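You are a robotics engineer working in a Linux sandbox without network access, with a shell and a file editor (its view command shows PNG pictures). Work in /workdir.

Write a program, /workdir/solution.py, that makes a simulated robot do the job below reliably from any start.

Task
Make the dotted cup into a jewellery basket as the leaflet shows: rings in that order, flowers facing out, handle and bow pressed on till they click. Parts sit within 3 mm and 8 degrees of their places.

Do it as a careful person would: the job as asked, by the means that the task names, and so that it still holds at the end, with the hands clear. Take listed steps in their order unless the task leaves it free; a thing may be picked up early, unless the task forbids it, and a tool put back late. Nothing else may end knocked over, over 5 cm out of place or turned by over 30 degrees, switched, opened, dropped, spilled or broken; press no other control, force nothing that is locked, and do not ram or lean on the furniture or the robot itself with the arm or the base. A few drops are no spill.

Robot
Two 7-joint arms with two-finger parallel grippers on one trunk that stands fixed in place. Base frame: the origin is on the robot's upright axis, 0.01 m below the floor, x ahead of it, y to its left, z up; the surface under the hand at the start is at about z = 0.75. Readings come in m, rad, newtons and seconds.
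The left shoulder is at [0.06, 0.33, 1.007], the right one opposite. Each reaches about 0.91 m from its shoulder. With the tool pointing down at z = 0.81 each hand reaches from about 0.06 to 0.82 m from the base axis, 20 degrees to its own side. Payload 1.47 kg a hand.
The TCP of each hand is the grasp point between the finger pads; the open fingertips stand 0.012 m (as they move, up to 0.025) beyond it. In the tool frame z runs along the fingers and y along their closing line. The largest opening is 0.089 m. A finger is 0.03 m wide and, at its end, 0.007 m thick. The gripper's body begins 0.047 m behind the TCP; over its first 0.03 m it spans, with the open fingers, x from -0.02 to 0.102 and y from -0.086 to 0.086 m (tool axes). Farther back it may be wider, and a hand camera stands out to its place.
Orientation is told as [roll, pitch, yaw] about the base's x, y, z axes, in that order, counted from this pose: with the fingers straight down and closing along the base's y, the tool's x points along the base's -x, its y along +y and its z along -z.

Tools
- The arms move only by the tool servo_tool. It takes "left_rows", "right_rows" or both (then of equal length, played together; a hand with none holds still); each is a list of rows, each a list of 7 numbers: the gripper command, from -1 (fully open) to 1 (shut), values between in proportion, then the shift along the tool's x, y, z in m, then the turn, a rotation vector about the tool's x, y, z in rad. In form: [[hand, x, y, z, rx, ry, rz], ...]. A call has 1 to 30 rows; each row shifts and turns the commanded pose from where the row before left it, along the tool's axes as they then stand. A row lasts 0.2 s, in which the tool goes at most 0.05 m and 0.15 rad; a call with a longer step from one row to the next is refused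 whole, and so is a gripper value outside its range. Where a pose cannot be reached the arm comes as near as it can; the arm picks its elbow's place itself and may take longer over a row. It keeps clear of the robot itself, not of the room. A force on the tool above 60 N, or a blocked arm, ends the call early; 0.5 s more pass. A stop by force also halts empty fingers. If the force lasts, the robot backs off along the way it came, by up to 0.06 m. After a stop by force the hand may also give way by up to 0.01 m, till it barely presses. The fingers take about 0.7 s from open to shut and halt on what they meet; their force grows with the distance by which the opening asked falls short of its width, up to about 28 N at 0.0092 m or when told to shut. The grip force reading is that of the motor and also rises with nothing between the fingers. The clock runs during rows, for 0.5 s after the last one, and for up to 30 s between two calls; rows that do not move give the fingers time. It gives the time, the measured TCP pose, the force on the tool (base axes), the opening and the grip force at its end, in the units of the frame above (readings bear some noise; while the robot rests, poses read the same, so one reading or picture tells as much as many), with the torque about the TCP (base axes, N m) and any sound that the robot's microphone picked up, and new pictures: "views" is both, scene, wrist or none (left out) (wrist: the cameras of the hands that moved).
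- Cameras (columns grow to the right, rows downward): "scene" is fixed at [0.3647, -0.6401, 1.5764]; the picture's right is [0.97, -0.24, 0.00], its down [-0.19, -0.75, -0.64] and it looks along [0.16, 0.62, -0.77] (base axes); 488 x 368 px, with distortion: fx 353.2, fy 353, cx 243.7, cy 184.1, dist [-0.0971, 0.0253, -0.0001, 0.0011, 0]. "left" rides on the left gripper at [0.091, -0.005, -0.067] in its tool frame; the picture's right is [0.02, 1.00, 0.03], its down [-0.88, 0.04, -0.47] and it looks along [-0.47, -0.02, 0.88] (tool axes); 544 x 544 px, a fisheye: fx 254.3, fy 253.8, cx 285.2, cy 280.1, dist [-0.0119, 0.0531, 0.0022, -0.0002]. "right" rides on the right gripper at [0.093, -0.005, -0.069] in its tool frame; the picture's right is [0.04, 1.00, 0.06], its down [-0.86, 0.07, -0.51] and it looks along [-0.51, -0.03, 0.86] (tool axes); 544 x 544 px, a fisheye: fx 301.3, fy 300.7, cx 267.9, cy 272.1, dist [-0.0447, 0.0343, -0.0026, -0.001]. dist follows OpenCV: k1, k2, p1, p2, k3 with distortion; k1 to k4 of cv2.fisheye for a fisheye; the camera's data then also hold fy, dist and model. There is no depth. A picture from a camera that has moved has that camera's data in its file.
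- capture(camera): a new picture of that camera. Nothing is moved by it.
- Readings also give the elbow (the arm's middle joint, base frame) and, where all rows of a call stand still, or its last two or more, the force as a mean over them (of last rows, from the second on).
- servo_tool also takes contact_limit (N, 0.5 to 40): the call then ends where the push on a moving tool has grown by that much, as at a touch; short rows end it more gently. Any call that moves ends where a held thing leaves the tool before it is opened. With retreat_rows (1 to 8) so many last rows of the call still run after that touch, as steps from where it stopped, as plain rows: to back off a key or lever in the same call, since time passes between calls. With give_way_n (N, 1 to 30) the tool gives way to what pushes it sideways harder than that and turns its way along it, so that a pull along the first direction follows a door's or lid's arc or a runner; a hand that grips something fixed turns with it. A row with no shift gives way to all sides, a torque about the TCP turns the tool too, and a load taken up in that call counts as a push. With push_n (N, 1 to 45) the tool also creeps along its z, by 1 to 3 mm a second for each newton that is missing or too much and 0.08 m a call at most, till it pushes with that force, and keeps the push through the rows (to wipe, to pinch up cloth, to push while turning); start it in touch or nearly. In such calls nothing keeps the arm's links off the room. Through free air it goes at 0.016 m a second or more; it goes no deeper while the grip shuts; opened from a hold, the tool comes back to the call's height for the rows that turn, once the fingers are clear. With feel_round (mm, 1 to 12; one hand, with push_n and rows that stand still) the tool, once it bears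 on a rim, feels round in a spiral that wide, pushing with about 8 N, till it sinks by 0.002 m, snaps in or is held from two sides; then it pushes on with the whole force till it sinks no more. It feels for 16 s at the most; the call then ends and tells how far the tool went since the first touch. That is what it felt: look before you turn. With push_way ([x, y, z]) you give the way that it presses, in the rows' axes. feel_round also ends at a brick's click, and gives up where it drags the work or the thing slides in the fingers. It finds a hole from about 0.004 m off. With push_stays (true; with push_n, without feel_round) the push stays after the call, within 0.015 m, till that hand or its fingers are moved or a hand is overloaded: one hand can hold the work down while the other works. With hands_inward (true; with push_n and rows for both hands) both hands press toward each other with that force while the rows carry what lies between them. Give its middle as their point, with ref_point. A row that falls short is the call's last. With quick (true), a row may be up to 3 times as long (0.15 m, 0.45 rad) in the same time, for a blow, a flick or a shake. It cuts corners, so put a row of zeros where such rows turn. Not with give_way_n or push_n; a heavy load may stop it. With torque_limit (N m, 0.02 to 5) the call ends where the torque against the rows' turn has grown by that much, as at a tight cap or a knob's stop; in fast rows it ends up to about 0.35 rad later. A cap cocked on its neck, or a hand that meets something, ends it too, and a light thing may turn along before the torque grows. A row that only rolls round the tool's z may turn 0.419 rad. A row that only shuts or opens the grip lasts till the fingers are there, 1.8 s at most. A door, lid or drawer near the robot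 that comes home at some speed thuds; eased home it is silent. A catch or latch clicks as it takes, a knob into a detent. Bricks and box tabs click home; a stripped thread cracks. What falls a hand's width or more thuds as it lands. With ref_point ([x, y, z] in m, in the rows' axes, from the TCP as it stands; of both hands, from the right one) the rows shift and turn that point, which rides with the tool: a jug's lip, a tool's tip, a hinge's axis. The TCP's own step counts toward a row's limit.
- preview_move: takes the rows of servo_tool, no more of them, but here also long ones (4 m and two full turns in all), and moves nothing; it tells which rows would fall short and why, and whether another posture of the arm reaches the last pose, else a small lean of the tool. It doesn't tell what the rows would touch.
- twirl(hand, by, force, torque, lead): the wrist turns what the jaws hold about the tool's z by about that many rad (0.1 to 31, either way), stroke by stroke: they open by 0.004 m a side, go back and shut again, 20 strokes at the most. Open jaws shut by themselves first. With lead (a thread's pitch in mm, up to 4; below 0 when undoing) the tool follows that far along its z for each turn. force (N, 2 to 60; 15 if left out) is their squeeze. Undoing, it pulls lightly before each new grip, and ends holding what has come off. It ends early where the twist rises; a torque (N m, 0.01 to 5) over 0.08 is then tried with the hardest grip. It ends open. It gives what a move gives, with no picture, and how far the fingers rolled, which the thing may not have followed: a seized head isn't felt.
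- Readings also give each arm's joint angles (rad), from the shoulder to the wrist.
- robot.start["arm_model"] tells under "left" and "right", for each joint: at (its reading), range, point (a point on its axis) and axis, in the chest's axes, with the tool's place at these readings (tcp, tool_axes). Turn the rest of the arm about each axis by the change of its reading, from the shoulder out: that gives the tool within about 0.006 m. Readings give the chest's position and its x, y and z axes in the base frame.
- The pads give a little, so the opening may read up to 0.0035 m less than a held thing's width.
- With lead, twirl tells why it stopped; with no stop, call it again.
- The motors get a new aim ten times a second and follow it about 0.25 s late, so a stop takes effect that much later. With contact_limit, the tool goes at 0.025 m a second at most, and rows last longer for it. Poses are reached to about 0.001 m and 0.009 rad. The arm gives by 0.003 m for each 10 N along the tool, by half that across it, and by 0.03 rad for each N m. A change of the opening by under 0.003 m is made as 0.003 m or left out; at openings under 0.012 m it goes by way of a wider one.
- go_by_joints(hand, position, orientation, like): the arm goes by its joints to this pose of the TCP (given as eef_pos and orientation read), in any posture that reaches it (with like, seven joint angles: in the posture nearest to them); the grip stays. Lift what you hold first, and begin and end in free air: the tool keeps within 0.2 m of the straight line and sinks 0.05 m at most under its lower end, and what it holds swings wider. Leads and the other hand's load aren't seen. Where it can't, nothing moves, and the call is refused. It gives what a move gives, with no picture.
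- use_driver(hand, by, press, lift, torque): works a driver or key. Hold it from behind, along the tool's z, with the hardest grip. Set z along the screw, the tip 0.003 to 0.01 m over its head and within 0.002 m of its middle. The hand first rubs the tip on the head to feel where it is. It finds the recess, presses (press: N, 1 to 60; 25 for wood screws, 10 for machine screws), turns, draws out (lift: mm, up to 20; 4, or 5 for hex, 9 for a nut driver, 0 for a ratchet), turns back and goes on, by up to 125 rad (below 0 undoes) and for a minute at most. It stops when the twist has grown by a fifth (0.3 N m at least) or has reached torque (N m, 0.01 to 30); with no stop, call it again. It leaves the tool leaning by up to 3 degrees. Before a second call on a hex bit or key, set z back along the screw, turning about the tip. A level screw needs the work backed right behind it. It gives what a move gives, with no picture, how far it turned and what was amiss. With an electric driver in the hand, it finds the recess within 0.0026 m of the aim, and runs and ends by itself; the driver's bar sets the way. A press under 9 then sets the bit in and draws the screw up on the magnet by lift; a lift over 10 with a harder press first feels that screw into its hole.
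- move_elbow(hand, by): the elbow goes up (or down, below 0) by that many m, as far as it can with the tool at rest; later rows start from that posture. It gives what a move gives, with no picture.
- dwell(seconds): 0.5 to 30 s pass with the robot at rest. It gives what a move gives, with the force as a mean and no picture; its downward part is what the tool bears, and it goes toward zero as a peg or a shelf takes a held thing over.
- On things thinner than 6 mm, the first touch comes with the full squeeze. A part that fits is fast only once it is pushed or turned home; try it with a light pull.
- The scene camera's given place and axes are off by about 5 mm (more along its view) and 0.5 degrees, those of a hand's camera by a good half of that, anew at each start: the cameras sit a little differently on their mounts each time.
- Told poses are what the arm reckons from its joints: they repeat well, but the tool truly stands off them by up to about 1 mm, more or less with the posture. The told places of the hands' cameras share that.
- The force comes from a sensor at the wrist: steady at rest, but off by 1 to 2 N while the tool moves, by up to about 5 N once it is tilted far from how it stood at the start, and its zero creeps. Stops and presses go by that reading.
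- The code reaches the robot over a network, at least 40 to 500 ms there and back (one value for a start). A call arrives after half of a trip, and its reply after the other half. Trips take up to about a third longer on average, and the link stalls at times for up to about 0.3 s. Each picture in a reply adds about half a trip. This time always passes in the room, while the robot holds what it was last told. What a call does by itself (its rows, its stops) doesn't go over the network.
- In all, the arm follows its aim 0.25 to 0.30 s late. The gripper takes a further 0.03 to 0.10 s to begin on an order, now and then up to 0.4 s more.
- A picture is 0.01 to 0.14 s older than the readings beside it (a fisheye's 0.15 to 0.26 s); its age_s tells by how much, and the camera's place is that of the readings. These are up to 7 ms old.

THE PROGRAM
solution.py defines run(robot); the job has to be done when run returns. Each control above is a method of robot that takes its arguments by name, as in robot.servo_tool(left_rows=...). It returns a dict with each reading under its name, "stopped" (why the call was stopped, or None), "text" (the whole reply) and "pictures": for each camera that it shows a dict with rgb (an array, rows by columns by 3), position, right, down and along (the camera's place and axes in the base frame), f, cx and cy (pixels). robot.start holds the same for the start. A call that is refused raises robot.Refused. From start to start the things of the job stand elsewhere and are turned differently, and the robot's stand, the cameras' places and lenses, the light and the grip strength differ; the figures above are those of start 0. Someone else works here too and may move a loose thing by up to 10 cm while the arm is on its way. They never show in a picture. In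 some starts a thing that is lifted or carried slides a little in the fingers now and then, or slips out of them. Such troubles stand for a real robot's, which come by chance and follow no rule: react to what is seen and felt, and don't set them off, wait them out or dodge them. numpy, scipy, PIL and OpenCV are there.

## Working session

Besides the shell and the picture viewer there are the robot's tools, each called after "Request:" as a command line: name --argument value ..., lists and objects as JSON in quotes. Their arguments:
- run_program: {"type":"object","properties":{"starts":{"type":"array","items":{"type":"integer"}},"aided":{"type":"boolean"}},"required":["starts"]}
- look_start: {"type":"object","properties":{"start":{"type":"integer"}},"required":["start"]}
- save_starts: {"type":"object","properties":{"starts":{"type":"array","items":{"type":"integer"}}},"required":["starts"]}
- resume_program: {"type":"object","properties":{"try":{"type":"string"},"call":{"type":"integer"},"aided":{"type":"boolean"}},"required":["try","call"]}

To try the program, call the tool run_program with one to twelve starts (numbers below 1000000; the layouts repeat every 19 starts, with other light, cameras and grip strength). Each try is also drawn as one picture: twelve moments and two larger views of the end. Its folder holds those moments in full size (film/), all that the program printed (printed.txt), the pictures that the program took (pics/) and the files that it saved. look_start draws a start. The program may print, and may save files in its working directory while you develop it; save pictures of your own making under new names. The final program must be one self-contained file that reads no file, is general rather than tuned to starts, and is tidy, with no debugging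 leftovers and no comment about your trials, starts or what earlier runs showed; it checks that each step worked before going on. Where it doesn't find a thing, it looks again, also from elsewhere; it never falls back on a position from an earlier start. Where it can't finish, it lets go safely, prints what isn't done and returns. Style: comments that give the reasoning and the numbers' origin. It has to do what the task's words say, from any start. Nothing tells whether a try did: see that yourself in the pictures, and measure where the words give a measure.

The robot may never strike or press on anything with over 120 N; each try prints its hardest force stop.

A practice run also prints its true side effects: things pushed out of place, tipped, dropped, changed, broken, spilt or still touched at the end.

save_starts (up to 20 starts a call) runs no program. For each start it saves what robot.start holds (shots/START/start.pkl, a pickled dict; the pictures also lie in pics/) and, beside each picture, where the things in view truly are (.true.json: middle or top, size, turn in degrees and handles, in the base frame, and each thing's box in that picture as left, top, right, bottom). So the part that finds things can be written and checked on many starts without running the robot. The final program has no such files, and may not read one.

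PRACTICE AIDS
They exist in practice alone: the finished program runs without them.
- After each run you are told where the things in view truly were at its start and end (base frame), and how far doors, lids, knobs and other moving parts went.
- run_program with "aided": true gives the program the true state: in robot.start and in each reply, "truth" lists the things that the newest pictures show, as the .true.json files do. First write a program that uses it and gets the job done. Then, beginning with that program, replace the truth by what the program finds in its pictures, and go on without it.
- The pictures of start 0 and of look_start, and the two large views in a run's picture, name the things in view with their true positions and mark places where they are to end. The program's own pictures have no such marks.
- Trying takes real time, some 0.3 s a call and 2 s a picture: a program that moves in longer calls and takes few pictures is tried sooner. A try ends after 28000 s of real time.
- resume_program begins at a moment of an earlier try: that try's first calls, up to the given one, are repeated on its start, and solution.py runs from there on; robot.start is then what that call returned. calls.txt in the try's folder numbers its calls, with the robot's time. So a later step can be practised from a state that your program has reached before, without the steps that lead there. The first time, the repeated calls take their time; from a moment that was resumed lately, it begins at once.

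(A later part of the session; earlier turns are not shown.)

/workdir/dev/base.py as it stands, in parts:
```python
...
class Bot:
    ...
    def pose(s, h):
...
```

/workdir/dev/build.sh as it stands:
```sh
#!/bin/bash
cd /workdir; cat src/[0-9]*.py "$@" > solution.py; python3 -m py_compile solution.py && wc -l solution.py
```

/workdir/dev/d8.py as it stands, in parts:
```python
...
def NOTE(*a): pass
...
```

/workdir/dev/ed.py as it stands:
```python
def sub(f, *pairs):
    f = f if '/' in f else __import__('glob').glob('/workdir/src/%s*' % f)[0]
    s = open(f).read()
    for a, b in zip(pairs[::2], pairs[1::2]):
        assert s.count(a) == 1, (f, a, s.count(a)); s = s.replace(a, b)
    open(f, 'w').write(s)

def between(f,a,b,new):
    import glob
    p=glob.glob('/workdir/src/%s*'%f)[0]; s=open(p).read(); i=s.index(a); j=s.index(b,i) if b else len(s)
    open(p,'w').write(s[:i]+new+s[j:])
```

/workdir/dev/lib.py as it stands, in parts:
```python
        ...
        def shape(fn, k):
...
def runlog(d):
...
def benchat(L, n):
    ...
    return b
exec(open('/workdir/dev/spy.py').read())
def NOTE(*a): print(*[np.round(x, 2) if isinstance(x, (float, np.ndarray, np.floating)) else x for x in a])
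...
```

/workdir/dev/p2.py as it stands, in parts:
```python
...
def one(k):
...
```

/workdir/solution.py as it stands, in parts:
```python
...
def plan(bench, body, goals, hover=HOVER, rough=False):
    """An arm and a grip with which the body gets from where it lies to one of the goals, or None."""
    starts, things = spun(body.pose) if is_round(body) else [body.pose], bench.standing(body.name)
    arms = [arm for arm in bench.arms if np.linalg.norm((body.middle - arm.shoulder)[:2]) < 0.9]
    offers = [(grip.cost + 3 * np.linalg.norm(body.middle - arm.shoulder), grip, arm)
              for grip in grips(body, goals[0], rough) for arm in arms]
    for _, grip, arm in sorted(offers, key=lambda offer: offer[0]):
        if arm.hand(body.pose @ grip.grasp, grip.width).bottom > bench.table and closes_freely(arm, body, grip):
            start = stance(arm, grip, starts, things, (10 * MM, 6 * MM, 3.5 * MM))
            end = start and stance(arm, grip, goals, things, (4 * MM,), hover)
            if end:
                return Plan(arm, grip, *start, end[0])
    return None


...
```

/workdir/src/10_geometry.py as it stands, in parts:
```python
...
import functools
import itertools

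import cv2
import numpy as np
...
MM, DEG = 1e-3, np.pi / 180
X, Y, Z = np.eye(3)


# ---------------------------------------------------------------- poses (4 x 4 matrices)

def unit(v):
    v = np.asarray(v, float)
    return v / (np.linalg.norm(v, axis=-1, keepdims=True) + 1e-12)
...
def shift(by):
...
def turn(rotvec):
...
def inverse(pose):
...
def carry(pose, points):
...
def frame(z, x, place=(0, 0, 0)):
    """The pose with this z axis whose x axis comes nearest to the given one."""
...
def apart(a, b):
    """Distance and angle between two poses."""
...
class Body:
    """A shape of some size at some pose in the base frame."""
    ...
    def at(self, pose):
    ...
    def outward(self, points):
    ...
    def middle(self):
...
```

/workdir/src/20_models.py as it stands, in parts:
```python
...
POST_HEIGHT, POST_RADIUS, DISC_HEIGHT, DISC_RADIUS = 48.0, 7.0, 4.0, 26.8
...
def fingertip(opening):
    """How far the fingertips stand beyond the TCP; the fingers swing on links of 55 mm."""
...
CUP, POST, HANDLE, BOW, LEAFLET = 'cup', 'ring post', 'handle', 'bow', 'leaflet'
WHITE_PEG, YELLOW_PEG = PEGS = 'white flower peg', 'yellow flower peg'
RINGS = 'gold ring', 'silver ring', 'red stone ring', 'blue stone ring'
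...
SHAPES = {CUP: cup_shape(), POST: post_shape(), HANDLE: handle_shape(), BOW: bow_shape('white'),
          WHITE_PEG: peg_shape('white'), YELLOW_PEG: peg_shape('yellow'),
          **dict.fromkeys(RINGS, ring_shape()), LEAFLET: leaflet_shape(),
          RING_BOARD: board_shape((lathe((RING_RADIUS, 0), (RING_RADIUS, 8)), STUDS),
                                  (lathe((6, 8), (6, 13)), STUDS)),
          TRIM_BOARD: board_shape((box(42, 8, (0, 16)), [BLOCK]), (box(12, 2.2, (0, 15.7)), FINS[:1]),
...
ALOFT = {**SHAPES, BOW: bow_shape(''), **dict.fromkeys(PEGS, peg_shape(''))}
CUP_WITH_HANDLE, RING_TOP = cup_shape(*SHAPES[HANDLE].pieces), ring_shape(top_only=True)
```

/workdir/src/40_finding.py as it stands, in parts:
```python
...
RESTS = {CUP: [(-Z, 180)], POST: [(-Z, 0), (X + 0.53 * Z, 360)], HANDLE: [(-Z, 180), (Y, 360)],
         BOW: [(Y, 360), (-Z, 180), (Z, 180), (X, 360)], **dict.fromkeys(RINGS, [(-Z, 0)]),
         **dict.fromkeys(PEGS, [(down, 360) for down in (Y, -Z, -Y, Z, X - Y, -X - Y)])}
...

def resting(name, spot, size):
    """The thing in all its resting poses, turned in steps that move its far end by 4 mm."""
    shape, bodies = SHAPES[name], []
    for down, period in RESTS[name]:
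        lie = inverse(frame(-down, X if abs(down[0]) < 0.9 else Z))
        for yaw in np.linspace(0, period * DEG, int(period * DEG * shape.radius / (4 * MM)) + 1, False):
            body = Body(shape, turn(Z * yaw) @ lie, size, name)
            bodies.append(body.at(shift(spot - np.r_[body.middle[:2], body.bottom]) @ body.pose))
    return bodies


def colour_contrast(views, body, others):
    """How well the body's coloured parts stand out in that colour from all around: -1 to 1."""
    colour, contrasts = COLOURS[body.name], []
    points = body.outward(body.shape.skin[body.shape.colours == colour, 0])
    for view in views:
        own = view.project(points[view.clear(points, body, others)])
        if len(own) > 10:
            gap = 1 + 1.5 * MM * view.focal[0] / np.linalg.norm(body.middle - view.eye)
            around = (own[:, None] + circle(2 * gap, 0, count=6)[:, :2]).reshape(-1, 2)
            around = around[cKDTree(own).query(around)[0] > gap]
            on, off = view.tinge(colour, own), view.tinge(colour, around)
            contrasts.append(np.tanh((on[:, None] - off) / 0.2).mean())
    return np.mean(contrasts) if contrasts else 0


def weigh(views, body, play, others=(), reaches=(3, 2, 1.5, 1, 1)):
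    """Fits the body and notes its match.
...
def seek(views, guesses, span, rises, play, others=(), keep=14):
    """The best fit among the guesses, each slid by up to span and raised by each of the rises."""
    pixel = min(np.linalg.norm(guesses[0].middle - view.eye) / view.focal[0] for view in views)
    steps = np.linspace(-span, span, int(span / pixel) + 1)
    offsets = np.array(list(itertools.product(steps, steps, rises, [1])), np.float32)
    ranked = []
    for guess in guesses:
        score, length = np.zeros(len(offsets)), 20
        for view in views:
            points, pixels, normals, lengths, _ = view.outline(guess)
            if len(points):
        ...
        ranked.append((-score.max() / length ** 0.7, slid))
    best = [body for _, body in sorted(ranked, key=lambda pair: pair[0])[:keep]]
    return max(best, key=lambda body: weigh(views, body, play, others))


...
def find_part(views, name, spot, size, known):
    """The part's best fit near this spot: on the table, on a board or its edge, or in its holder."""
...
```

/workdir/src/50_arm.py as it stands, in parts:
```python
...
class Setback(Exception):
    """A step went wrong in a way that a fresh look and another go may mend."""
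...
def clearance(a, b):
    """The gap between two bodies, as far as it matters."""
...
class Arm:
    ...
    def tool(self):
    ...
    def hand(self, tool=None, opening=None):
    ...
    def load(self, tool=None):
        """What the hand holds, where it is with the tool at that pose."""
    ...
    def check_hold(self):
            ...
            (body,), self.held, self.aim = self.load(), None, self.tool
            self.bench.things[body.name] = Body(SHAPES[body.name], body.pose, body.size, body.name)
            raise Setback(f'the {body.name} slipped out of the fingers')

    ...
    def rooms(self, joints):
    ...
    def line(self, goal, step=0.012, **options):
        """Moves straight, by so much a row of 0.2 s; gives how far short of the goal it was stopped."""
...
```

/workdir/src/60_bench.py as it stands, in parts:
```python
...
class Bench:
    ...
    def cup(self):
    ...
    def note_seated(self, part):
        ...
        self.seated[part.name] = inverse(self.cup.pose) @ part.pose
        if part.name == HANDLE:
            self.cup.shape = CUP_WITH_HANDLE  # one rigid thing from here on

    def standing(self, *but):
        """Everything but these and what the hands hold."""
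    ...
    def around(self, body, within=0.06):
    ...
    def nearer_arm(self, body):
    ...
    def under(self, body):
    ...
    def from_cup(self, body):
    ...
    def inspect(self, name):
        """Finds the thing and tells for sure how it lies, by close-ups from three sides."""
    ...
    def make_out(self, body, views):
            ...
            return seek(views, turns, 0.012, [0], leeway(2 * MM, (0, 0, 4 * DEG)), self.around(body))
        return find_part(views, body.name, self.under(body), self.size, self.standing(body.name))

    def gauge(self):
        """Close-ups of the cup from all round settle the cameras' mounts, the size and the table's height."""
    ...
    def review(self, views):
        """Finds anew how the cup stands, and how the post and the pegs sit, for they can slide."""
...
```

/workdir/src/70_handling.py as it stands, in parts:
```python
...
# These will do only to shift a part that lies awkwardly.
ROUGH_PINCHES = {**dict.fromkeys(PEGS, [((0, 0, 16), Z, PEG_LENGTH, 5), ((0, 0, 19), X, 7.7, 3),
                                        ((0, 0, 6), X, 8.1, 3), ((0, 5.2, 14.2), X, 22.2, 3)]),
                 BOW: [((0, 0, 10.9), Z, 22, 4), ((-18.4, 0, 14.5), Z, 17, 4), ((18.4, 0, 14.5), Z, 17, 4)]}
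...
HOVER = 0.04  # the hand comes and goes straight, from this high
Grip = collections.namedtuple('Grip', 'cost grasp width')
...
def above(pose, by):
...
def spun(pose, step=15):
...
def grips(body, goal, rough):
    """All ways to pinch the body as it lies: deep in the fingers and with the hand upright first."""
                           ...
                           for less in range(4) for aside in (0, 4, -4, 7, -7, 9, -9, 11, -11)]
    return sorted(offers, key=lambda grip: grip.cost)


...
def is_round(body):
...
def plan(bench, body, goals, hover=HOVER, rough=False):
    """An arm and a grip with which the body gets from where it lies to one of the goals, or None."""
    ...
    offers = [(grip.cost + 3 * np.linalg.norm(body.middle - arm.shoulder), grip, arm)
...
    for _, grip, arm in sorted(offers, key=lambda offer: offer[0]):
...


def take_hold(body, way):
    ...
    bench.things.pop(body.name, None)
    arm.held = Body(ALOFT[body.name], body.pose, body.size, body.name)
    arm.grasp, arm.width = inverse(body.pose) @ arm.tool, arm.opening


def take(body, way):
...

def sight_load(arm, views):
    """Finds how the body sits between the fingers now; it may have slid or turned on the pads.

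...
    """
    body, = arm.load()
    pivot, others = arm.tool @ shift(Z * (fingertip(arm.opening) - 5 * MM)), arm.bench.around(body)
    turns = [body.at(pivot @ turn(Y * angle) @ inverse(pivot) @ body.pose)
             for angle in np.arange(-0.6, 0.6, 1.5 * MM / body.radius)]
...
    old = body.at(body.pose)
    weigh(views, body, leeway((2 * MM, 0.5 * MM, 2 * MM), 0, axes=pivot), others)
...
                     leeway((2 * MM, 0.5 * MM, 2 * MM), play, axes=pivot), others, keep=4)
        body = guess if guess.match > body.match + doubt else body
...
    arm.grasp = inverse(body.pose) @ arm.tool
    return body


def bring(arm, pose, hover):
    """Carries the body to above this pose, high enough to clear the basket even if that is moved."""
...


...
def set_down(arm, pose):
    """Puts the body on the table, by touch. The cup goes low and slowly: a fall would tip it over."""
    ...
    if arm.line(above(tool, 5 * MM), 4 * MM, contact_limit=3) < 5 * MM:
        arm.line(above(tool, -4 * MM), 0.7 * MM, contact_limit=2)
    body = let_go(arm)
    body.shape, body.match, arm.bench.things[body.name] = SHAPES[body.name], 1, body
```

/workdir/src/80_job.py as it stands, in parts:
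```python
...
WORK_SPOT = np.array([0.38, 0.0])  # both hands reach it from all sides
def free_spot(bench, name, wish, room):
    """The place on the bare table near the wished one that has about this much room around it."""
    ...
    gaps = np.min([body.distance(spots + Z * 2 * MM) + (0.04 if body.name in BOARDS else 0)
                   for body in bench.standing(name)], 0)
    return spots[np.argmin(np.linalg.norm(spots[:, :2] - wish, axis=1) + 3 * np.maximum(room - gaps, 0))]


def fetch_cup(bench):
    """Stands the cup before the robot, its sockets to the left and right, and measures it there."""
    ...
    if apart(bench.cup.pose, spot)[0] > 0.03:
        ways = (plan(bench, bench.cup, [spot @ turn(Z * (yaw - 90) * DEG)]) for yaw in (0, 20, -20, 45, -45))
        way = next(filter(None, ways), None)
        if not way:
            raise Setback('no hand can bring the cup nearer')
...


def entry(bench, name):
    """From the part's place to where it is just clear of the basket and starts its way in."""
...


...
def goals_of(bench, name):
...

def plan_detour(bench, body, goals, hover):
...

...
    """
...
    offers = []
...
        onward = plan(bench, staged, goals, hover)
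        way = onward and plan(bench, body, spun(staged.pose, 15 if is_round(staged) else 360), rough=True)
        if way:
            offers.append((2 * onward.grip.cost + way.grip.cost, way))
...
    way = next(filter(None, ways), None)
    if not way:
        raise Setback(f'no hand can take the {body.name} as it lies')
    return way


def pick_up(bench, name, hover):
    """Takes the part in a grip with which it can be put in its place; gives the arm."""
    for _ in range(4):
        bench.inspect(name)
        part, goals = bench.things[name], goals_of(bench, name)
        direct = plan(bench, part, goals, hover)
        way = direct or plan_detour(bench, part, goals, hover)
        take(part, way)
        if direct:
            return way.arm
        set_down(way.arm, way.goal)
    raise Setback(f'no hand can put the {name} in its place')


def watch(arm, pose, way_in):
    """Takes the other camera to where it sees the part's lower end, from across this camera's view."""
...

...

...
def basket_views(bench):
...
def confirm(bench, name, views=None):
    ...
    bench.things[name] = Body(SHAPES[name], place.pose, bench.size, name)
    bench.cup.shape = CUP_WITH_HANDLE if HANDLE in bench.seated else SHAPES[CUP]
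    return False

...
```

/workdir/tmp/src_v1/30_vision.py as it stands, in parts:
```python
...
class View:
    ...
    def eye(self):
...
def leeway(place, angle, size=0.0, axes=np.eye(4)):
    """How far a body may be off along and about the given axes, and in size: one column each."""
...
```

```bash
cd /workdir && cat > tmp/e.py <<'E'
exec(open('dev/ed.py').read())
between('80','def plan_detour','def watch','''def plan_detour(bench, body, goals, hover):
    """A plan to put a part that lies awkwardly down again, nearer and so that it can be taken right.

    Where no single move does that, it is at least laid flat in the open, for another move to follow.
    """
    spot = free_spot(bench, body.name, (0.42, 0.24 * bench.nearer_arm(body).side), 0.12)
    stages = [[staged for staged in resting(body.name, spot, body.size) if -staged.pose[2, :3] @ unit(down) > 0.99]
              for down in STAGES[body.name]]
    offers = []
    for staged in [staged for turns in stages for staged in turns[::len(turns) // 8 + 1]]:
        onward = plan(bench, staged, goals, hover)
        way = onward and plan(bench, body, spun(staged.pose, 15 if is_round(staged) else 360), rough=True)
        if way:
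            offers.append((2 * onward.grip.cost + way.grip.cost, way))
    ways = [way for _, way in sorted(offers, key=lambda offer: offer[0])] or (
        plan(bench, body, [staged.pose for staged in turns if apart(staged.pose, body.pose)[1] > 1], rough=True)
        for turns in stages)
    way = next(filter(None, ways), None)
    if not way:
        raise Setback(f'no hand can take the {body.name} as it lies')
    return way


def pick_up(bench, name, hover):
    """Takes the part in a grip with which it can be put in its place; gives the arm."""
    for _ in range(4):
        bench.inspect(name)
        part, goals = bench.things[name], goals_of(bench, name)
        direct = plan(bench, part, goals, hover)
        way = direct or plan_detour(bench, part, goals, hover)
        take(part, way)
        if direct:
            return way.arm
        set_down(way.arm, way.goal)
    raise Setback(f'no hand can put the {name} in its place')


''')
sub('70','HOVER = 0.04 ','''# Which way is down, in a part's own axes, when it is put down to be taken anew.
STAGES = {POST: [-Z, RESTS[POST][1][0]], HANDLE: [Y], BOW: [Y], **dict.fromkeys(RINGS, [-Z]),
          **dict.fromkeys(PEGS, [-Z, Y, -Y])}
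HOVER = 0.04 ''', "for grip in grips(body, goals[0], rough) for arm in arms]", "for goal in goals[:1] for grip in grips(body, goal, rough) for arm in arms]")
between('70','def sight_load','def bring','''def sight_load(arm, views):
    """Finds how the body sits between the fingers now; it may have slid or turned on the pads.

    Shading and the fingers' own edges can feign a turn. So a turn is believed only if two cameras
    see it and it matches clearly better.
    """
    body, = arm.load()
    pivot, others = arm.tool @ shift(Z * (fingertip(arm.opening) - 5 * MM)), arm.bench.around(body)
    turns = [body.at(pivot @ turn(Y * angle) @ inverse(pivot) @ body.pose)
             for angle in np.arange(-0.6, 0.6, 1.5 * MM / body.radius)]
    cases = ([body.at(body.pose)], 0, 0.04), (turns, (2 * DEG, 5 * DEG, 2 * DEG), 0.07)
    old = body.at(body.pose)
    weigh(views, body, leeway((2 * MM, 0.5 * MM, 2 * MM), 0, axes=pivot), others)
    for guesses, play, doubt in cases[:len(views)]:
        guess = seek(views, guesses, 7 * MM, np.linspace(-7, 7, 15) * MM,
                     leeway((2 * MM, 0.5 * MM, 2 * MM), play, axes=pivot), others, keep=4)
        body = guess if guess.match > body.match + doubt else body
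    NOTE('load', body.name, body.match, (body.middle - old.middle) @ arm.tool[:3, :3] / MM, apart(body.pose, old.pose)[1] / DEG)
    arm.grasp = inverse(body.pose) @ arm.tool
    return body


''')
E
python3 tmp/e.py; for r in 2 3 4; do echo "peg $r: $(python3 dev/p2.py white $r 4)"; done; for r in 0 2; do echo "bow $r: $(python3 dev/p2.py bow $r 4)"; done; echo "post: $(python3 dev/p2.py 'ring p' 1 4)"
```

```text
peg 2: 0 (0.41 -0.04) cup3 D r 3.2 21 6s | 1 (0.46 -0.12) cup30 D r 0.4 22 17s | 2 (0.39 -0.21) cup30 D r 2.0 24 10s | 3 (0.49 -0.22) cup30 D r 3.2 21 5s
peg 3: 0 (0.41 -0.04) cup9 D r 2.3 21 15s | 1 (0.46 -0.12) cup30 D r 2.7 8 16s | 2 (0.39 -0.21) cup30 D r 1.8 24 9s | 3 (0.49 -0.22) cup30 D r 3.1 8 7s
peg 4: 0 (0.41 -0.04) cup7 NONE 4s | 1 (0.46 -0.12) cup30 D r 2.8 32 5s | 2 (0.39 -0.21) cup30 NONE 8s | 3 (0.49 -0.22) cup30 D r 2.8 30 4s
bow 0: 0 (0.47 -0.01) cup26 D r 0.2 21 2s | 1 (0.53 -0.12) cup30 D r 0.2 22 1s | 2 (0.48 -0.17) cup30 r 2.5 49 0s | 3 (0.54 -0.19) cup30 r 2.9 43 0s
bow 2: 0 (0.47 -0.01) cup28 NONE 4s | 1 (0.53 -0.12) cup30 NONE 3s | 2 (0.48 -0.17) cup30 NONE 17s | 3 (0.54 -0.19) cup30 NONE 5s
post: 0 (0.47 0.07) cup30 D l 0.1 13 2s | 1 (0.56 0.08) cup30 NONE 2s | 2 (0.52 0.09) cup30 D l 0.1 15 2s | 3 (0.57 0.27) cup30 D l 0.8 13 2s
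```

```bash
cd /workdir && cat > tmp/e.py <<'E'
exec(open('dev/ed.py').read())
between('40','def resting','def colour_contrast','''def laid(name, spot, size, down, yaw):
    """The thing with its middle over the spot and its lowest point at that level."""
    body = Body(SHAPES[name], turn(Z * yaw * DEG) @ inverse(frame(-down, X if abs(down[0]) < 0.9 else Z)), size, name)
    return body.at(shift(spot - np.r_[body.middle[:2], body.bottom]) @ body.pose)


def resting(name, spot, size):
    """The thing in all its resting poses, turned in steps that move its far end by 4 mm."""
    return [laid(name, spot, size, down, yaw) for down, period in RESTS[name]
            for yaw in np.linspace(0, period, int(period * DEG * SHAPES[name].radius / (4 * MM)) + 1, False)]


''')
between('80','def plan_detour','def pick_up','''def plan_detour(bench, body, goals, hover):
    """A plan to put a part that lies awkwardly down again, nearer and turned so that it can be taken right.

    If it lies on the wrong face, the fingers have no room to lay it on the right one. It is then
    let go aslant, a few mm above the table, and tips over by itself.
    """
    name, offers = body.name, []
    spot = free_spot(bench, name, (0.42, 0.24 * bench.nearer_arm(body).side), 0.12)
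    for down, yaw in itertools.product(GOOD_RESTS[name], range(0, 360, 45)):
        staged = laid(name, spot, body.size, down, yaw)
        way = plan(bench, body, spun(staged.pose, 15 if is_round(staged) else 360), rough=True)
        onward = way and plan(bench, staged, goals, hover)
        if onward:
            offers.append((2 * onward.grip.cost + way.grip.cost, way))
    if offers:
        return min(offers, key=lambda offer: offer[0])[1]
    for down in TUMBLES.get(name, []):
        poses = [laid(name, spot + Z * 0.01, body.size, down, yaw).pose for yaw in range(0, 360, 30)]
        way = plan(bench, body, [pose for pose in poses if apart(pose, body.pose)[1] > 1], rough=True)
        if way:
            return way
    raise Setback(f'no hand can take the {name} as it lies')


''')
between('70','# Which way is down, in a part','HOVER = 0.04 ','''# Which way is down, in a part's own axes, when it is put down to be taken anew: resting, or about to
# tip into a good rest. The last of each only serves to bring the part into the open first.
GOOD_RESTS = {POST: [-Z], HANDLE: [Y], BOW: [Y], **dict.fromkeys(RINGS, [-Z]), **dict.fromkeys(PEGS, [Y, -Z])}
TUMBLES = {POST: [X - 1.5 * Z, X + 0.53 * Z], BOW: [Z + Y, Y],
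           **dict.fromkeys(PEGS, [Y + X, Y - X, Y - 2.5 * Z, Y + 2.5 * Z, -Y])}
''')
sub('70',"((0, 5.2, 14.2), X, 22.2, 3)","((0, 5.2, 14.2), X, 22.2, 5)", "for goal in goals[:1] for grip in grips(body, goal, rough) for arm in arms]","for grip in grips(body, goals[0], rough) for arm in arms]",
"        arm.line(above(tool, -4 * MM), 0.7 * MM, contact_limit=2)","        arm.line(above(tool, -14 * MM), 0.7 * MM, contact_limit=2)")
E
python3 tmp/e.py; sed -i "s/def desc(w): return .*/def desc(w): return '%s %.1f %.0f %s'%(w.arm.name[0],w.grip.cost,w.grip.width\/MM,','.join('%.0f'%x for x in -10*w.goal[2,:3]))/" dev/p2.py; for r in 2 3 4 5; do echo "peg $r: $(python3 dev/p2.py white $r 4)"; done; for r in 0 2; do echo "bow $r: $(python3 dev/p2.py bow $r 4)"; done; echo "post: $(python3 dev/p2.py 'ring p' 1 6)"
```

```text
peg 2: 0 (0.41 -0.04) cup3 D r 0.7 21 -0,-10,-0 4s | 1 (0.46 -0.12) cup30 D r 0.4 22 -0,-10,-0 10s | 2 (0.39 -0.21) cup30 D r 2.8 24 -0,-0,-10 5s | 3 (0.49 -0.22) cup30 D r 0.4 21 -0,-10,-0 4s
peg 3: 0 (0.41 -0.04) cup9 D r 0.5 21 -0,4,9 13s | 1 (0.46 -0.12) cup30 D r 2.7 8 -0,10,-0 19s | 2 (0.39 -0.21) cup30 D r 0.5 24 -0,4,9 10s | 3 (0.49 -0.22) cup30 D r 3.1 8 -0,10,-0 9s
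peg 4: 0 (0.41 -0.04) cup7 D r 3.4 30 7,7,-0 0s | 1 (0.46 -0.12) cup30 D r 1.1 32 -0,-10,-0 0s | 2 (0.39 -0.21) cup30 D r 2.6 35 7,7,-0 0s | 3 (0.49 -0.22) cup30 D r 3.0 30 7,7,-0 0s
peg 5: 0 (0.41 -0.04) cup10 D r 1.2 30 -0,-10,-0 0s | 1 (0.46 -0.12) cup30 D r 3.0 32 -7,7,-0 0s | 2 (0.39 -0.21) cup30 D r 1.1 35 -0,-10,-0 0s | 3 (0.49 -0.22) cup30 D r 3.0 30 -7,7,-0 0s
bow 0: 0 (0.47 -0.01) cup26 D r 0.2 21 -0,10,-0 2s | 1 (0.53 -0.12) cup30 D r 0.2 22 -0,10,-0 1s | 2 (0.48 -0.17) cup30 r 2.5 49 -0,-0,-10 0s | 3 (0.54 -0.19) cup30 r 2.9 43 -0,-0,-10 0s
bow 2: 0 (0.47 -0.01) cup28 D r 0.7 10 -0,7,7 4s | 1 (0.53 -0.12) cup30 D r 0.7 10 -0,7,7 3s | 2 (0.48 -0.17) cup30 D r 0.4 49 -0,7,7 17s | 3 (0.54 -0.19) cup30 D r 0.5 43 -0,7,7 4s
post: 0 (0.47 0.07) cup30 D l 2.0 13 6,-0,-8 2s | 1 (0.56 0.08) cup30 NONE 2s | 2 (0.52 0.09) cup30 D l 1.6 15 6,-0,-8 3s | 3 (0.57 0.27) cup30 D l 2.4 13 6,-0,-8 3s | 4 (0.36 0.05) cup8 NONE 1s | 5 (0.45 0.32) cup30 D l 2.0 13 6,-0,-8 2s
```

```bash
cd /workdir && cat > tmp/e.py <<'E'
exec(open('dev/ed.py').read())
between('80','    name, offers = body.name, []','def pick_up','''    name = body.name
    spot = free_spot(bench, name, (0.42, 0.24 * bench.nearer_arm(body).side), 0.12)

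    def tumble(part):
        aslant = ([laid(name, spot + Z * 0.01, body.size, down, yaw).pose for yaw in range(0, 360, 30)]
                  for down in TUMBLES.get(name, []))
        return first(plan(bench, part, poses, rough=True) for poses in aslant)

    def by_way_of(downs, onward):
        offers = []
        for down, yaw in itertools.product(downs, range(0, 360, 45)):
            staged = laid(name, spot, body.size, down, yaw)
            way = plan(bench, body, spun(staged.pose, 15 if is_round(staged) else 360), rough=True)
            then = way and onward(staged)
            if then:
                offers.append((way.grip.cost + 2 * then.grip.cost, way))
        return first(way for _, way in sorted(offers, key=COST))

    way = (by_way_of(GOOD_RESTS[name], lambda staged: plan(bench, staged, goals, hover))
           or tumble(body) or by_way_of([-body.pose[2, :3]], tumble))
    if not way:
        raise Setback(f'no hand can take the {name} as it lies')
    return way


''')
sub('80','''        ways = (plan(bench, bench.cup, [spot @ turn(Z * (yaw - 90) * DEG)]) for yaw in (0, 20, -20, 45, -45))
        way = next(filter(None, ways), None)
''','''        way = first(plan(bench, bench.cup, [spot @ turn(Z * (yaw - 90) * DEG)]) for yaw in (0, 20, -20, 45, -45))
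''')
sub('10','''X, Y, Z = np.eye(3)
''','''X, Y, Z = np.eye(3)
COST = operator.itemgetter(0)  # offers are sorted by the cost that leads them


def first(offers):
    return next(filter(None, offers), None)
''','import itertools\n','import itertools\nimport operator\n')
between('70','# Which way is down, in a part','HOVER = 0.04 ','''# Which way is down, in a part's own axes, when it is put down to be taken anew: resting, or about
# to tip over into such a rest.
GOOD_RESTS = {POST: [-Z], HANDLE: [Y], BOW: [Y], **dict.fromkeys(RINGS, [-Z]), **dict.fromkeys(PEGS, [Y])}
TUMBLES = {POST: [X - 2 * Z], BOW: [Z + Y], **dict.fromkeys(PEGS, [Y - 2.7 * Z, Y + 2.7 * Z, Y + X, Y - X])}
''')
sub('70',"ROUGH_PINCHES = {**dict","ROUGH_PINCHES = {POST: [((0, 0, DISC_HEIGHT / 2), Y, 2 * DISC_RADIUS, 9)],\n                 **dict")
import glob
for f in glob.glob('src/*.py'):
    s=open(f).read().replace('key=lambda offer: offer[0]','key=COST').replace('key=lambda pair: pair[0]','key=COST').replace('key=lambda grip: grip.cost','key=COST'); open(f,'w').write(s)
E
python3 tmp/e.py; for r in 0 2 3 4; do echo "peg $r: $(python3 dev/p2.py white $r 6)"; done; echo "post: $(python3 dev/p2.py 'ring p' 1 6)"
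```

```text
peg 0: 0 (0.41 -0.04) cup3 D r 0.7 8 -0,10,-0 4s | 1 (0.46 -0.12) cup30 r 1.6 8 -0,1,-10 0s | 2 (0.39 -0.21) cup30 D r 0.1 35 -0,10,-0 4s | 3 (0.49 -0.22) cup30 r 1.9 7 -0,1,-10 0s | 4 (0.36 0.08) cup26 l 1.9 7 -0,1,-10 0s | 5 (0.34 -0.04) cup9 r 2.5 7 -0,1,-10 1s
peg 2: 0 (0.41 -0.04) cup3 D r 0.7 21 -0,-10,-0 6s | 1 (0.46 -0.12) cup30 D r 2.9 22 -0,3,9 1s | 2 (0.39 -0.21) cup30 D r 2.7 24 -0,3,-9 0s | 3 (0.49 -0.22) cup30 D r 3.9 21 -0,3,-9 0s | 4 (0.36 0.08) cup26 D l 2.9 21 -0,3,9 0s | 5 (0.34 -0.04) cup10 D r 1.3 30 -0,-10,-0 11s
peg 3: 0 (0.41 -0.04) cup9 D r 0.5 21 -0,3,9 12s | 1 (0.46 -0.12) cup30 D r 2.7 8 -0,10,-0 20s | 2 (0.39 -0.21) cup30 D r 0.5 24 -0,3,9 9s | 3 (0.49 -0.22) cup30 D r 3.1 8 -0,10,-0 9s | 4 (0.36 0.08) cup29 D l 2.7 8 -0,10,-0 16s | 5 (0.34 -0.04) cup8 D r 2.7 8 -0,10,-0 8s
peg 4: 0 (0.41 -0.04) cup7 D r 3.4 30 7,7,-0 0s | 1 (0.46 -0.12) cup30 D r 0.5 32 7,-7,-0 2s | 2 (0.39 -0.21) cup30 D r 2.6 35 7,7,-0 0s | 3 (0.49 -0.22) cup30 D r 3.0 30 7,7,-0 0s | 4 (0.36 0.08) cup30 D l 0.5 31 7,-7,-0 1s | 5 (0.34 -0.04) cup6 NONE 8s
post: 0 (0.47 0.07) cup30 D l 1.4 51 4,-0,-9 9s | 1 (0.56 0.08) cup30 D l 1.4 54 4,-0,-9 5s | 2 (0.52 0.09) cup30 D l 1.4 58 4,-0,-9 13s | 3 (0.57 0.27) cup30 D l 1.4 51 4,-0,-9 7s | 4 (0.36 0.05) cup8 D l 0.2 52 9,-0,5 3s | 5 (0.45 0.32) cup30 D l 1.4 50 4,-0,-9 10s
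```

```bash
cd /workdir && cat > tmp/e.py <<'E'
exec(open('dev/ed.py').read())
between('80','def fetch_cup','def entry','''def move_cup(bench):
    """Stands the cup before the robot with room around it, its sockets to the left and right."""
    bench.inspect(CUP)
    spot = shift(free_spot(bench, CUP, WORK_SPOT, 0.13))
    if apart(bench.cup.pose, spot)[0] > 0.03:
        way = first(plan(bench, bench.cup, [spot @ turn(Z * (yaw - 90) * DEG)]) for yaw in (0, 20, -20, 45, -45))
        if not way:
            raise Setback('no hand can move the cup')
        take(bench.cup, way)
        set_down(way.arm, way.goal)
        bench.cup.pose = frame(Z, bench.cup.pose[:3, 0], bench.under(bench.cup))


def fetch_cup(bench):
    move_cup(bench)
    bench.gauge()


''')
sub('80',"for body in bench.standing(name)], 0)","for body in bench.standing(name, *bench.seated)], 0)",
'''    way = (by_way_of(GOOD_RESTS[name], lambda staged: plan(bench, staged, goals, hover))
           or tumble(body) or by_way_of([-body.pose[2, :3]], tumble))
    if not way:
        raise Setback(f'no hand can take the {name} as it lies')
    return way
''','''    return (by_way_of(GOOD_RESTS[name], lambda staged: plan(bench, staged, goals, hover))
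            or tumble(body) or by_way_of([-body.pose[2, :3]], tumble))
''','''        take(part, way)
        if direct:
            return way.arm
        set_down(way.arm, way.goal)
    raise Setback(f'no hand can put the {name} in its place')
''','''        if way:
            take(part, way)
            if direct:
                return way.arm
            set_down(way.arm, way.goal)
        elif bench.from_cup(part) < 0.1:  # it has fallen so near that the cup is in the way
            move_cup(bench)
            bench.review(basket_views(bench))
        else:
            break
    raise Setback(f'no hand can take the {name} as it lies')
''','''    bench.cup.shape = CUP_WITH_HANDLE if HANDLE in bench.seated else SHAPES[CUP]
''','''    bench.cup.shape = bench.shape_of(CUP)
''')
sub('60','''        if part.name == HANDLE:
            self.cup.shape = CUP_WITH_HANDLE  # one rigid thing from here on
''','''        self.cup.shape = self.shape_of(CUP)

    def shape_of(self, name, shapes=SHAPES):
        """Once the handle is on, it and the cup are one rigid thing."""
        return CUP_WITH_HANDLE if name == CUP and HANDLE in self.seated else shapes[name]
''','''        return find_part(views, body.name, self.under(body), self.size, self.standing(body.name))
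''','''        part = find_part(views, body.name, self.under(body), self.size, self.standing(body.name))
        part.pose = shift(Z * max(self.table - part.bottom, 0)) @ part.pose
        return part
''')
sub('70',"Body(ALOFT[body.name], body.pose, body.size, body.name)","Body(bench.shape_of(body.name, ALOFT), body.pose, body.size, body.name)",
"= SHAPES[body.name], 1, body","= arm.bench.shape_of(body.name), 1, body")
sub('50',"Body(SHAPES[body.name], body.pose, body.size, body.name)","Body(self.bench.shape_of(body.name), body.pose, body.size, body.name)")
sub('dev/spy.py',"    return b\ndef restore","    if CUP in b.things: b.cup.shape = b.shape_of(CUP)\n    for a in b.arms:\n        if a.held: a.held.shape = b.shape_of(a.held.name, ALOFT)\n    return b\ndef restore")
E
python3 tmp/e.py; cat > tmp/dropcfg.py <<'E'
DROP = (POST, 'gold ring', *PEGS, HANDLE, BOW); SHARE = (0.25, 0.8)
E
dev/build.sh dev/spy.py tmp/dropcfg.py dev/drop.py
```

```text
2082 solution.py
```

Request:
run_program --starts '[203,205,206,207]' --aided true

```text
start 203: the program ran to its end; ended at 1432 s after 857 calls; force stops 0; side effects: none; picture: runs/024_start203/film.png
truly, at the start (base frame, m): basket body middle [0.656, 0.042, 0.762], turned -94.0 degrees; ring post middle [0.676, 0.342, 0.766], turned -81.0 degrees; wide gold ring middle [0.669, 0.259, 0.752], turned -77.0 degrees; blue stone ring middle [0.671, 0.187, 0.752], turned 97.0 degrees; red stone ring middle [0.598, 0.184, 0.752], turned 154.0 degrees; wide silver ring middle [0.596, 0.257, 0.752], turned 176.0 degrees; white flower peg middle [0.47, -0.299, 0.752], turned -139.0 degrees; yellow flower peg middle [0.763, -0.182, 0.747], turned 172.0 degrees; arched handle middle [0.661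, -0.211, 0.791], turned -93.0 degrees; white bow middle [0.633, -0.25, 0.747], turned -102.0 degrees; trim board middle [0.63, -0.251, 0.75], turned -93.0 degrees
truly, at the end (base frame, m): basket body middle [0.38, 0.0, 0.762], turned -89.0 degrees; ring post middle [0.38, 0.0, 0.766], turned 76.0 degrees; wide silver ring middle [0.38, 0.001, 0.767], turned 149.0 degrees; white flower peg middle [0.338, -0.001, 0.789], turned -88.0 degrees; yellow flower peg middle [0.648, -0.214, 0.748], turned -2.0 degrees; arched handle middle [0.661, -0.211, 0.791], turned -93.0 degrees; white bow middle [0.633, -0.25, 0.747], turned -102.0 degrees; trim board middle [0.63, -0.251, 0.75], turned -93.0 degrees; ring board middle [0.679, 0.26, 0.745], turned -88.0 degrees
Setback: the ring post slipped out of the fingers.
Setback: the gold ring slipped out of the fingers.
Setback: the white flower peg slipped out of the fingers.
Setback: the yellow flower peg slipped out of the fingers.
Setback: no hand can take the yellow flower peg as it lies.
Setback: no hand can take the yellow flower peg as it lies.
Setback: no hand can take the yellow flower peg as it lies.
Setback: no hand can take the yellow flower peg as it lies.
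Traceback (most recent call last):
  File "solution.py", line 1975, in persist
    return step(bench, *arguments)
  File "solution.py", line 1907, in install
    arm = next((arm for arm in bench.arms if arm.held), None) or pick_up(bench, name, hover)
                                                                 ~~~~~~~^^^^^^^^^^^^^^^^^^^^
  File "solution.py", line 1755, in pick_up
    raise Setback(f'no hand can take the {name} as it lies')
<run_path>.Setback: no hand can take the yellow flower peg as it lies
1432.1 857 220

start 205: the program ran to its end; ended at 2462 s after 1416 calls; force stops 0; side effects: none; picture: runs/024_start205/film.png
truly, at the start (base frame, m): basket body middle [0.748, -0.297, 0.766], turned -130.0 degrees; ring post middle [0.827, -0.074, 0.769], turned 46.0 degrees; wide gold ring middle [0.674, -0.044, 0.756], turned -82.0 degrees; blue stone ring middle [0.756, 0.016, 0.756], turned 88.0 degrees; red stone ring middle [0.685, 0.027, 0.756], turned 113.0 degrees; wide silver ring middle [0.745, -0.055, 0.756], turned -40.0 degrees; white flower peg middle [0.51, -0.554, 0.751], turned 33.0 degrees; yellow flower peg middle [0.773, -0.408, 0.756], turned -61.0 degrees; arched handle middle [0.678, -0.48, 0.794], turned -103.0 degrees; white bow middle [0.692, -0.417, 0.75], turned -3.0 degrees; trim board middle [0.641, -0.513, 0.753], turned -103.0 degrees; ring board middle [0.766, 0.014, 0.749], turned -99.0 degrees
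truly, at the end (base frame, m): basket body middle [0.382, -0.081, 0.766], turned -89.0 degrees; ring post middle [0.382, -0.081, 0.769], turned 36.0 degrees; wide silver ring middle [0.383, -0.081, 0.77], turned 3.0 degrees; white flower peg middle [0.341, -0.081, 0.792], turned -91.0 degrees; yellow flower peg middle [0.423, -0.08, 0.792], turned 92.0 degrees; arched handle middle [0.382, -0.081, 0.817], turned -89.0 degrees; white bow middle [0.382, -0.081, 0.867], turned 93.0 degrees; trim board middle [0.641, -0.513, 0.753], turned -103.0 degrees
Setback: the cup is not where it was.
Setback: the ring post slipped out of the fingers.
Setback: the gold ring slipped out of the fingers.
Setback: the white flower peg slipped out of the fingers.
Setback: the yellow flower peg slipped out of the fingers.
Setback: the handle slipped out of the fingers.
Setback: the bow slipped out of the fingers.
Setback: the bow did not go home.
2462.3 1416 221

start 206: the program ran to its end; ended at 2265 s after 1329 calls; force stops 0; side effects: none; picture: runs/024_start206/film.png
truly, at the start (base frame, m): basket body middle [0.708, -0.108, 0.76], turned -126.0 degrees; ring post middle [0.857, 0.207, 0.764], turned 33.0 degrees; wide gold ring middle [0.662, 0.193, 0.751], turned 52.0 degrees; blue stone ring middle [0.718, 0.156, 0.751], turned 72.0 degrees; red stone ring middle [0.756, 0.213, 0.751], turned 95.0 degrees; wide silver ring middle [0.699, 0.25, 0.751], turned -41.0 degrees; white flower peg middle [0.519, -0.303, 0.746], turned 129.0 degrees; yellow flower peg middle [0.733, -0.237, 0.746], turned -115.0 degrees; arched handle middle [0.664, -0.298, 0.787], turned -95.0 degrees; white bow middle [0.623, -0.279, 0.746], turned -88.0 degrees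; trim board middle [0.634, -0.335, 0.749], turned -95.0 degrees
truly, at the end (base frame, m): basket body middle [0.381, -0.001, 0.76], turned -89.0 degrees; ring post middle [0.381, 0.0, 0.764], turned 173.0 degrees; wide silver ring middle [0.381, 0.0, 0.765], turned -95.0 degrees; white flower peg middle [0.341, -0.001, 0.785], turned -90.0 degrees; yellow flower peg middle [0.42, 0.0, 0.785], turned 90.0 degrees; arched handle middle [0.381, -0.001, 0.809], turned -89.0 degrees; white bow middle [0.381, -0.001, 0.856], turned -89.0 degrees; trim board middle [0.634, -0.335, 0.749], turned -95.0 degrees
Setback: the ring post slipped out of the fingers.
Setback: the gold ring slipped out of the fingers.
Setback: the gold ring is not where it was.
Setback: the blue stone ring slipped out of the fingers.
Setback: the left arm did not get through.
Setback: the white flower peg slipped out of the fingers.
Setback: the yellow flower peg slipped out of the fingers.
Setback: the handle slipped out of the fingers.
Setback: the bow slipped out of the fingers.
2264.6 1309 197

start 207: the program ran to its end; ended at 1248 s after 761 calls; force stops 0; side effects: none; picture: runs/024_start207/film.png
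truly, at the start (base frame, m): basket body middle [0.62, 0.084, 0.774], turned -62.0 degrees; ring post middle [0.652, 0.408, 0.777], turned -33.0 degrees; wide gold ring middle [0.501, 0.33, 0.763], turned -74.0 degrees; blue stone ring middle [0.576, 0.336, 0.763], turned 114.0 degrees; red stone ring middle [0.582, 0.261, 0.763], turned -44.0 degrees; wide silver ring middle [0.507, 0.255, 0.763], turned -24.0 degrees; white flower peg middle [0.507, -0.314, 0.758], turned -136.0 degrees; yellow flower peg middle [0.649, -0.347, 0.758], turned -18.0 degrees; arched handle middle [0.637, -0.243, 0.803], turned -90.0 degrees; white bow middle [0.547, -0.186, 0.758], turned 76.0 degrees; ring board middle [0.587, 0.337, 0.756], turned -85.0 degrees; trim board middle [0.608, -0.286, 0.761], turned -90.0 degrees
truly, at the end (base frame, m): basket body middle [0.381, 0.001, 0.774], turned -90.0 degrees; ring post middle [0.38, 0.0, 0.777], turned -99.0 degrees; wide gold ring middle [0.38, 0.001, 0.759], turned -150.0 degrees; blue stone ring middle [0.379, 0.001, 0.766], turned 104.0 degrees; red stone ring middle [0.38, 0.001, 0.772], turned -87.0 degrees; wide silver ring middle [0.379, 0.001, 0.779], turned -52.0 degrees; white flower peg middle [0.337, -0.133, 0.754], turned -117.0 degrees; yellow flower peg middle [0.649, -0.347, 0.758], turned -18.0 degrees; arched handle middle [0.637, -0.243, 0.803], turned -90.0 degrees; white bow middle [0.547, -0.186, 0.758], turned 76.0 degrees; ring board middle [0.587, 0.337, 0.756], turned -85.0 degrees; trim board middle [0.608, -0.286, 0.761], turned -90.0 degrees
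Setback: the ring post slipped out of the fingers.
Setback: the gold ring slipped out of the fingers.
Setback: the white flower peg slipped out of the fingers.
Setback: the fingers met something on the way to the white flower peg.
Setback: the fingers met something on the way to the white flower peg.
Setback: the fingers met something on the way to the white flower peg.
Setback: the fingers met something on the way to the white flower peg.
Traceback (most recent call last):
  File "solution.py", line 1746, in pick_up
    take(part, way)
    ~~~~^^^^^^^^^^^
  File "solution.py", line 1575, in take
    take_hold(body, way)
    ~~~~~~~~~^^^^^^^^^^^
  File "solution.py", line 1561, in take_hold
    raise Setback(f'the fingers met something on the way to the {body.name}')
<run_path>.Setback: the fingers met something on the way to the white flower peg
1248.4 761 93
```

```bash
cd /workdir && grep -h "SETBACK the fingers\|inspect white\|take white" runs/024_start207/notes.txt | cut -c1-100 | sed -n 4,9p; grep -h -B2 "did not get through\|gold ring is not" runs/024_start206/notes.txt | cut -c1-120;  grep -h "REFUSED" runs/024*/notes.txt | cut -c1-250|head -3; grep -h "press\|insert [hb][ao]" runs/024_start20[56]/notes.txt | cut -c1-100
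```

```text
661: inspect white flower peg 0.63 [ 0.34 -0.13  0.75]
666: take white flower peg 0.68 [ 0.43  1.06 -0.02]
670: take white flower peg 0.67 [ 0.29  0.43 -0.23]
672: SETBACK the fingers met something on the way to the white flower peg
689: inspect white flower peg 0.63 [ 0.34 -0.13  0.75]
694: take white flower peg 0.7 [0.63 0.86 0.  ]
386: inspect gold ring 0.93 [0.51 0.08 0.74]
391: take gold ring 0.15 [ 2.58 -0.75 -0.07]
391: SETBACK the gold ring is not where it was
--
547: load blue stone ring 0.71 [ 0.43  0.24 -0.31] 0.0
548: SETBACK the blue stone ring slipped out of the fingers
550: SETBACK the left arm did not get through
218: REFUSED session/body/make_basket/persist/install/bring/go/travel/go_by_joints go_by_joints it found no way there; nothing moved {'position': [0.7, 0.09, 0.84], 'like': [0.4, 0.78, -0.01, 1.29, -0.12, 0.95, 0.78]}
218: REFUSED session/body/make_basket/persist/install/bring/go/travel/go_by_joints go_by_joints it found no way there; nothing moved {'position': [0.71, 0.1, 0.84], 'like': [0.38, 0.79, -0.01, 1.29, -0.13, 0.93, 0.73]}
218: REFUSED session/body/make_basket/persist/install/bring/go/travel/go_by_joints go_by_joints it found no way there; nothing moved {'position': [0.71, 0.1, 0.84], 'like': [0.38, 0.79, -0.01, 1.29, -0.13, 0.92, 0.72]}
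1116: insert handle 1.83 False
1122: press False 11.6 [ 0.15  0.51 -0.6 ]
1154: press True 24.3 [ 0.54 -0.21 -1.9 ]
1246: insert bow 1.01 False
1252: press False 11.9 [ 0.27  0.11 -0.4 ]
1360: insert bow 1.06 False
1367: press False 10.9 [ 0.63  0.5  -0.6 ]
1397: press True 28.7 [ 0.02 -0.33 -2.5 ]
1131: insert handle 1.56 False
1137: press False 10.0 [ 0.23  0.73 -0.6 ]
1164: press True 17.3 [ 0.01 -0.03 -2.  ]
1253: insert bow 1.36 False
1259: press False 10.3 [ 0.36  0.   -0.5 ]
1291: press True 33.6 [ 0.13 -0.4  -2.6 ]
```

```bash
cd /workdir && python3 dev/calls.py 24:206 547 553 j | cut -c1-330; python3 dev/calls.py 24:207 670 673 | cut -c1-200;python3 dev/calls.py 24:205 1253 1258 | cut -c1-150; python3 - <<'E'
exec(open('/workdir/dev/lib.py').read())
L=runlog('24:207'); e=[e for e in L['log'] if e['n']==670][0]; b=benchat(L,672)
t=e['truth'][WHITE_PEG]; x=b.things[WHITE_PEG]; print(t['centre'],t['yaw'],t['tilt'],t['foot_top_z'],'belief',x.middle,x.pose[2,:3],x.bottom,b.table, b.right.hand().bottom, clearance(b.right.hand(),x))
print([c for c in L['calls'] if c[0]==672][0][5]['text'][:400])
L=runlog('24:206')
for e in L['log']:
    if e['n'] in(386,391): print(e['truth']['wide gold ring'])
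E
```

```text
547   pic left take
548 bring/bring/rise/line l p[718.5 155.8 824.5] z[0.0 -0.0 -1.0] F[0.1 -0.1 -0.7] w0.0 stopped in row 1 (left hand): the held thing left the tool; the commanded pose is now the measured one
550 draw_back/park/travel/J l p[717.2 156.2 822.1] z[-0.0 -0.0 -1.0] F[0.7 -0.1 -1.2] w0.0 stopped (left hand): the held thing left the tool; the commanded pose is now the measured one like[0.13 0.35 0.00 1.60 -0.00 1.18 0.52] got[0.26 0.90 0.01 1.13 -0.00 1.12 -0.23] off 189.6
552 draw_back/park/travel/J l p[628.3 252.6 959.7] z[0.0 -0.0 -1.0] F[0.0 0.0 -0.4] w0.0  like[0.13 0.35 0.00 1.60 -0.00 1.18 0.52] got[0.14 0.35 -0.01 1.61 0.00 1.18 0.52] off 0.6
553 draw_back/park/travel/J l p[483.1 325.2 1022.3] z[0.0 -0.0 -1.0] F[0.4 -0.2 -0.5] w0.0  like[0.01 -0.19 0.00 2.08 -0.00 1.25 1.28] got[0.01 -0.19 -0.00 2.08 0.00 1.24 1.27] off 0.5
670   pic right take_hold
671 pick_up/take/take_hold/line r p[340.4 -129.2 789.9] z[-0.2 -0.3 -0.9] F[0.2 1.2 0.7] w44.0 
672 pick_up/take/take_hold/line r p[341.1 -128.8 779.8] z[-0.2 -0.3 -0.9] F[0.2 0.8 1.6] w44.0 stopped in row 13 (right hand): the force on the tool changed by as much as was asked; the commanded pose
1253 install/insert/press/line r p[402.9 -79.3 868.5] z[-0.9 -0.0 -0.4] F[0.4 0.4 5.0] w46.9 
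1254 insert/push_home/narrow/jaws l p[398.1 22.1 946.7] z[0.3 -0.9 -0.2] F[2.1 -1.1 -2.1] w0.0 
1255 install/insert/line r p[401.8 -79.5 879.6] z[-0.9 -0.0 -0.4] F[0.7 0.6 1.0] w46.9 
1257 draw_back/park/travel/J l p[369.0 68.4 979.9] z[0.0 -0.9 -0.4] F[1.9 -0.5 -1.8] w0.0 
1258 draw_back/park/travel/J l p[348.9 183.5 974.9] z[-0.1 -0.6 -0.8] F[1.5 -0.2 -1.8] w0.0 
[0.337, -0.133, 0.754] -117.0 90 [0.741, 0.767] belief [ 0.338  -0.1322  0.7539] [ 0.7466  0.6645 -0.0318] 0.7462657233135467 0.7464982712189234 0.7521742139018235 0.004739365867333381
time: 1094.2
left_eef_pos: [0.3301, 0.3597, 1.0003]
left_orientation: [-0.004, 0.002, -1.002]
left_force: [-0.5, -0.1, -0.1]
left_moment: [0.01, -0.06, -0.03]
left_gripper_width: 0.0885
left_finger_force: 0.0
left_joint angles: [-0.14, -0.721, 0.023, 2.555, 0.016, 1.312, 2.014]
left_elbow: [-0.092, 0.3069, 1.262]
right_eef_pos: [0.3411, -0.1288, 0.7798]
right_orientation: [-0.037, -0.414, -2.06]
r
{'name': 'wide gold ring', 'centre': [0.506, 0.085, 0.738], 'size': [0.022, 0.022, 0.006], 'yaw': 32.0, 'tilt': 0, 'foot_top_z': [0.735, 0.741]}
{'name': 'wide gold ring', 'centre': [0.49, 0.174, 0.738], 'size': [0.022, 0.022, 0.006], 'yaw': 32.0, 'tilt': 0, 'foot_top_z': [0.735, 0.741]}
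```

```bash
cd /workdir && python3 - <<'E'
exec(open('/workdir/dev/lib.py').read())
L=runlog('24:207')
for c in L['calls']:
    if c[0]>660 and c[5]['stopped']:
        b=benchat(L,c[0]); a=b.right; p=carry(inverse(a.tool),b.cup.outward(b.cup.shape.cloud))/MM
        eye=(a.bracket@a.fix)[:3,3]/MM
        print(c[0],a.tool[:3,3],c[5]['right_force'],c[5]['right_moment'],'cup',round(clearance(a.hand(),b.cup)*1000,1),p[np.linalg.norm(p-eye,axis=1).argmin()],eye, a.rooms(a.joints))
print([l for l in c[5]['text'].split('\n') if 'stop' in l], [c for c in L['calls'] if c[0]==672][0][5]['stopped'])
E
```

```text
672 [ 0.3411 -0.1288  0.7798] [0.2, 0.8, 1.6] [0.0, -0.08, 0.0] cup 6.2 [ 89.1113 -10.6512 -62.0752] [ 96.0282  -6.643  -70.5927] [0.0046 0.0666 0.025 ]
700 [ 0.3402 -0.1288  0.7805] [0.1, 0.8, 0.7] [-0.06, -0.03, 0.0] cup 6.2 [ 89.476   -9.7496 -62.089 ] [ 96.0282  -6.643  -70.5927] [0.0046 0.0672 0.025 ]
728 [ 0.3405 -0.1284  0.7806] [0.0, 0.7, 1.5] [-0.01, -0.06, -0.01] cup 6.5 [ 89.0585  -9.2422 -61.8924] [ 96.0282  -6.643  -70.5927] [0.0051 0.0669 0.025 ]
756 [ 0.3406 -0.1289  0.7798] [-0.1, 0.3, 1.7] [0.04, -0.09, -0.02] cup 6.1 [ 89.3372 -10.1228 -62.3428] [ 96.0282  -6.643  -70.5927] [0.0049 0.0677 0.025 ]
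[] stopped in row 13 (right hand): the force on the tool changed by as much as was asked; the commanded pose now lies on the row's line, as far along as the tool got
```

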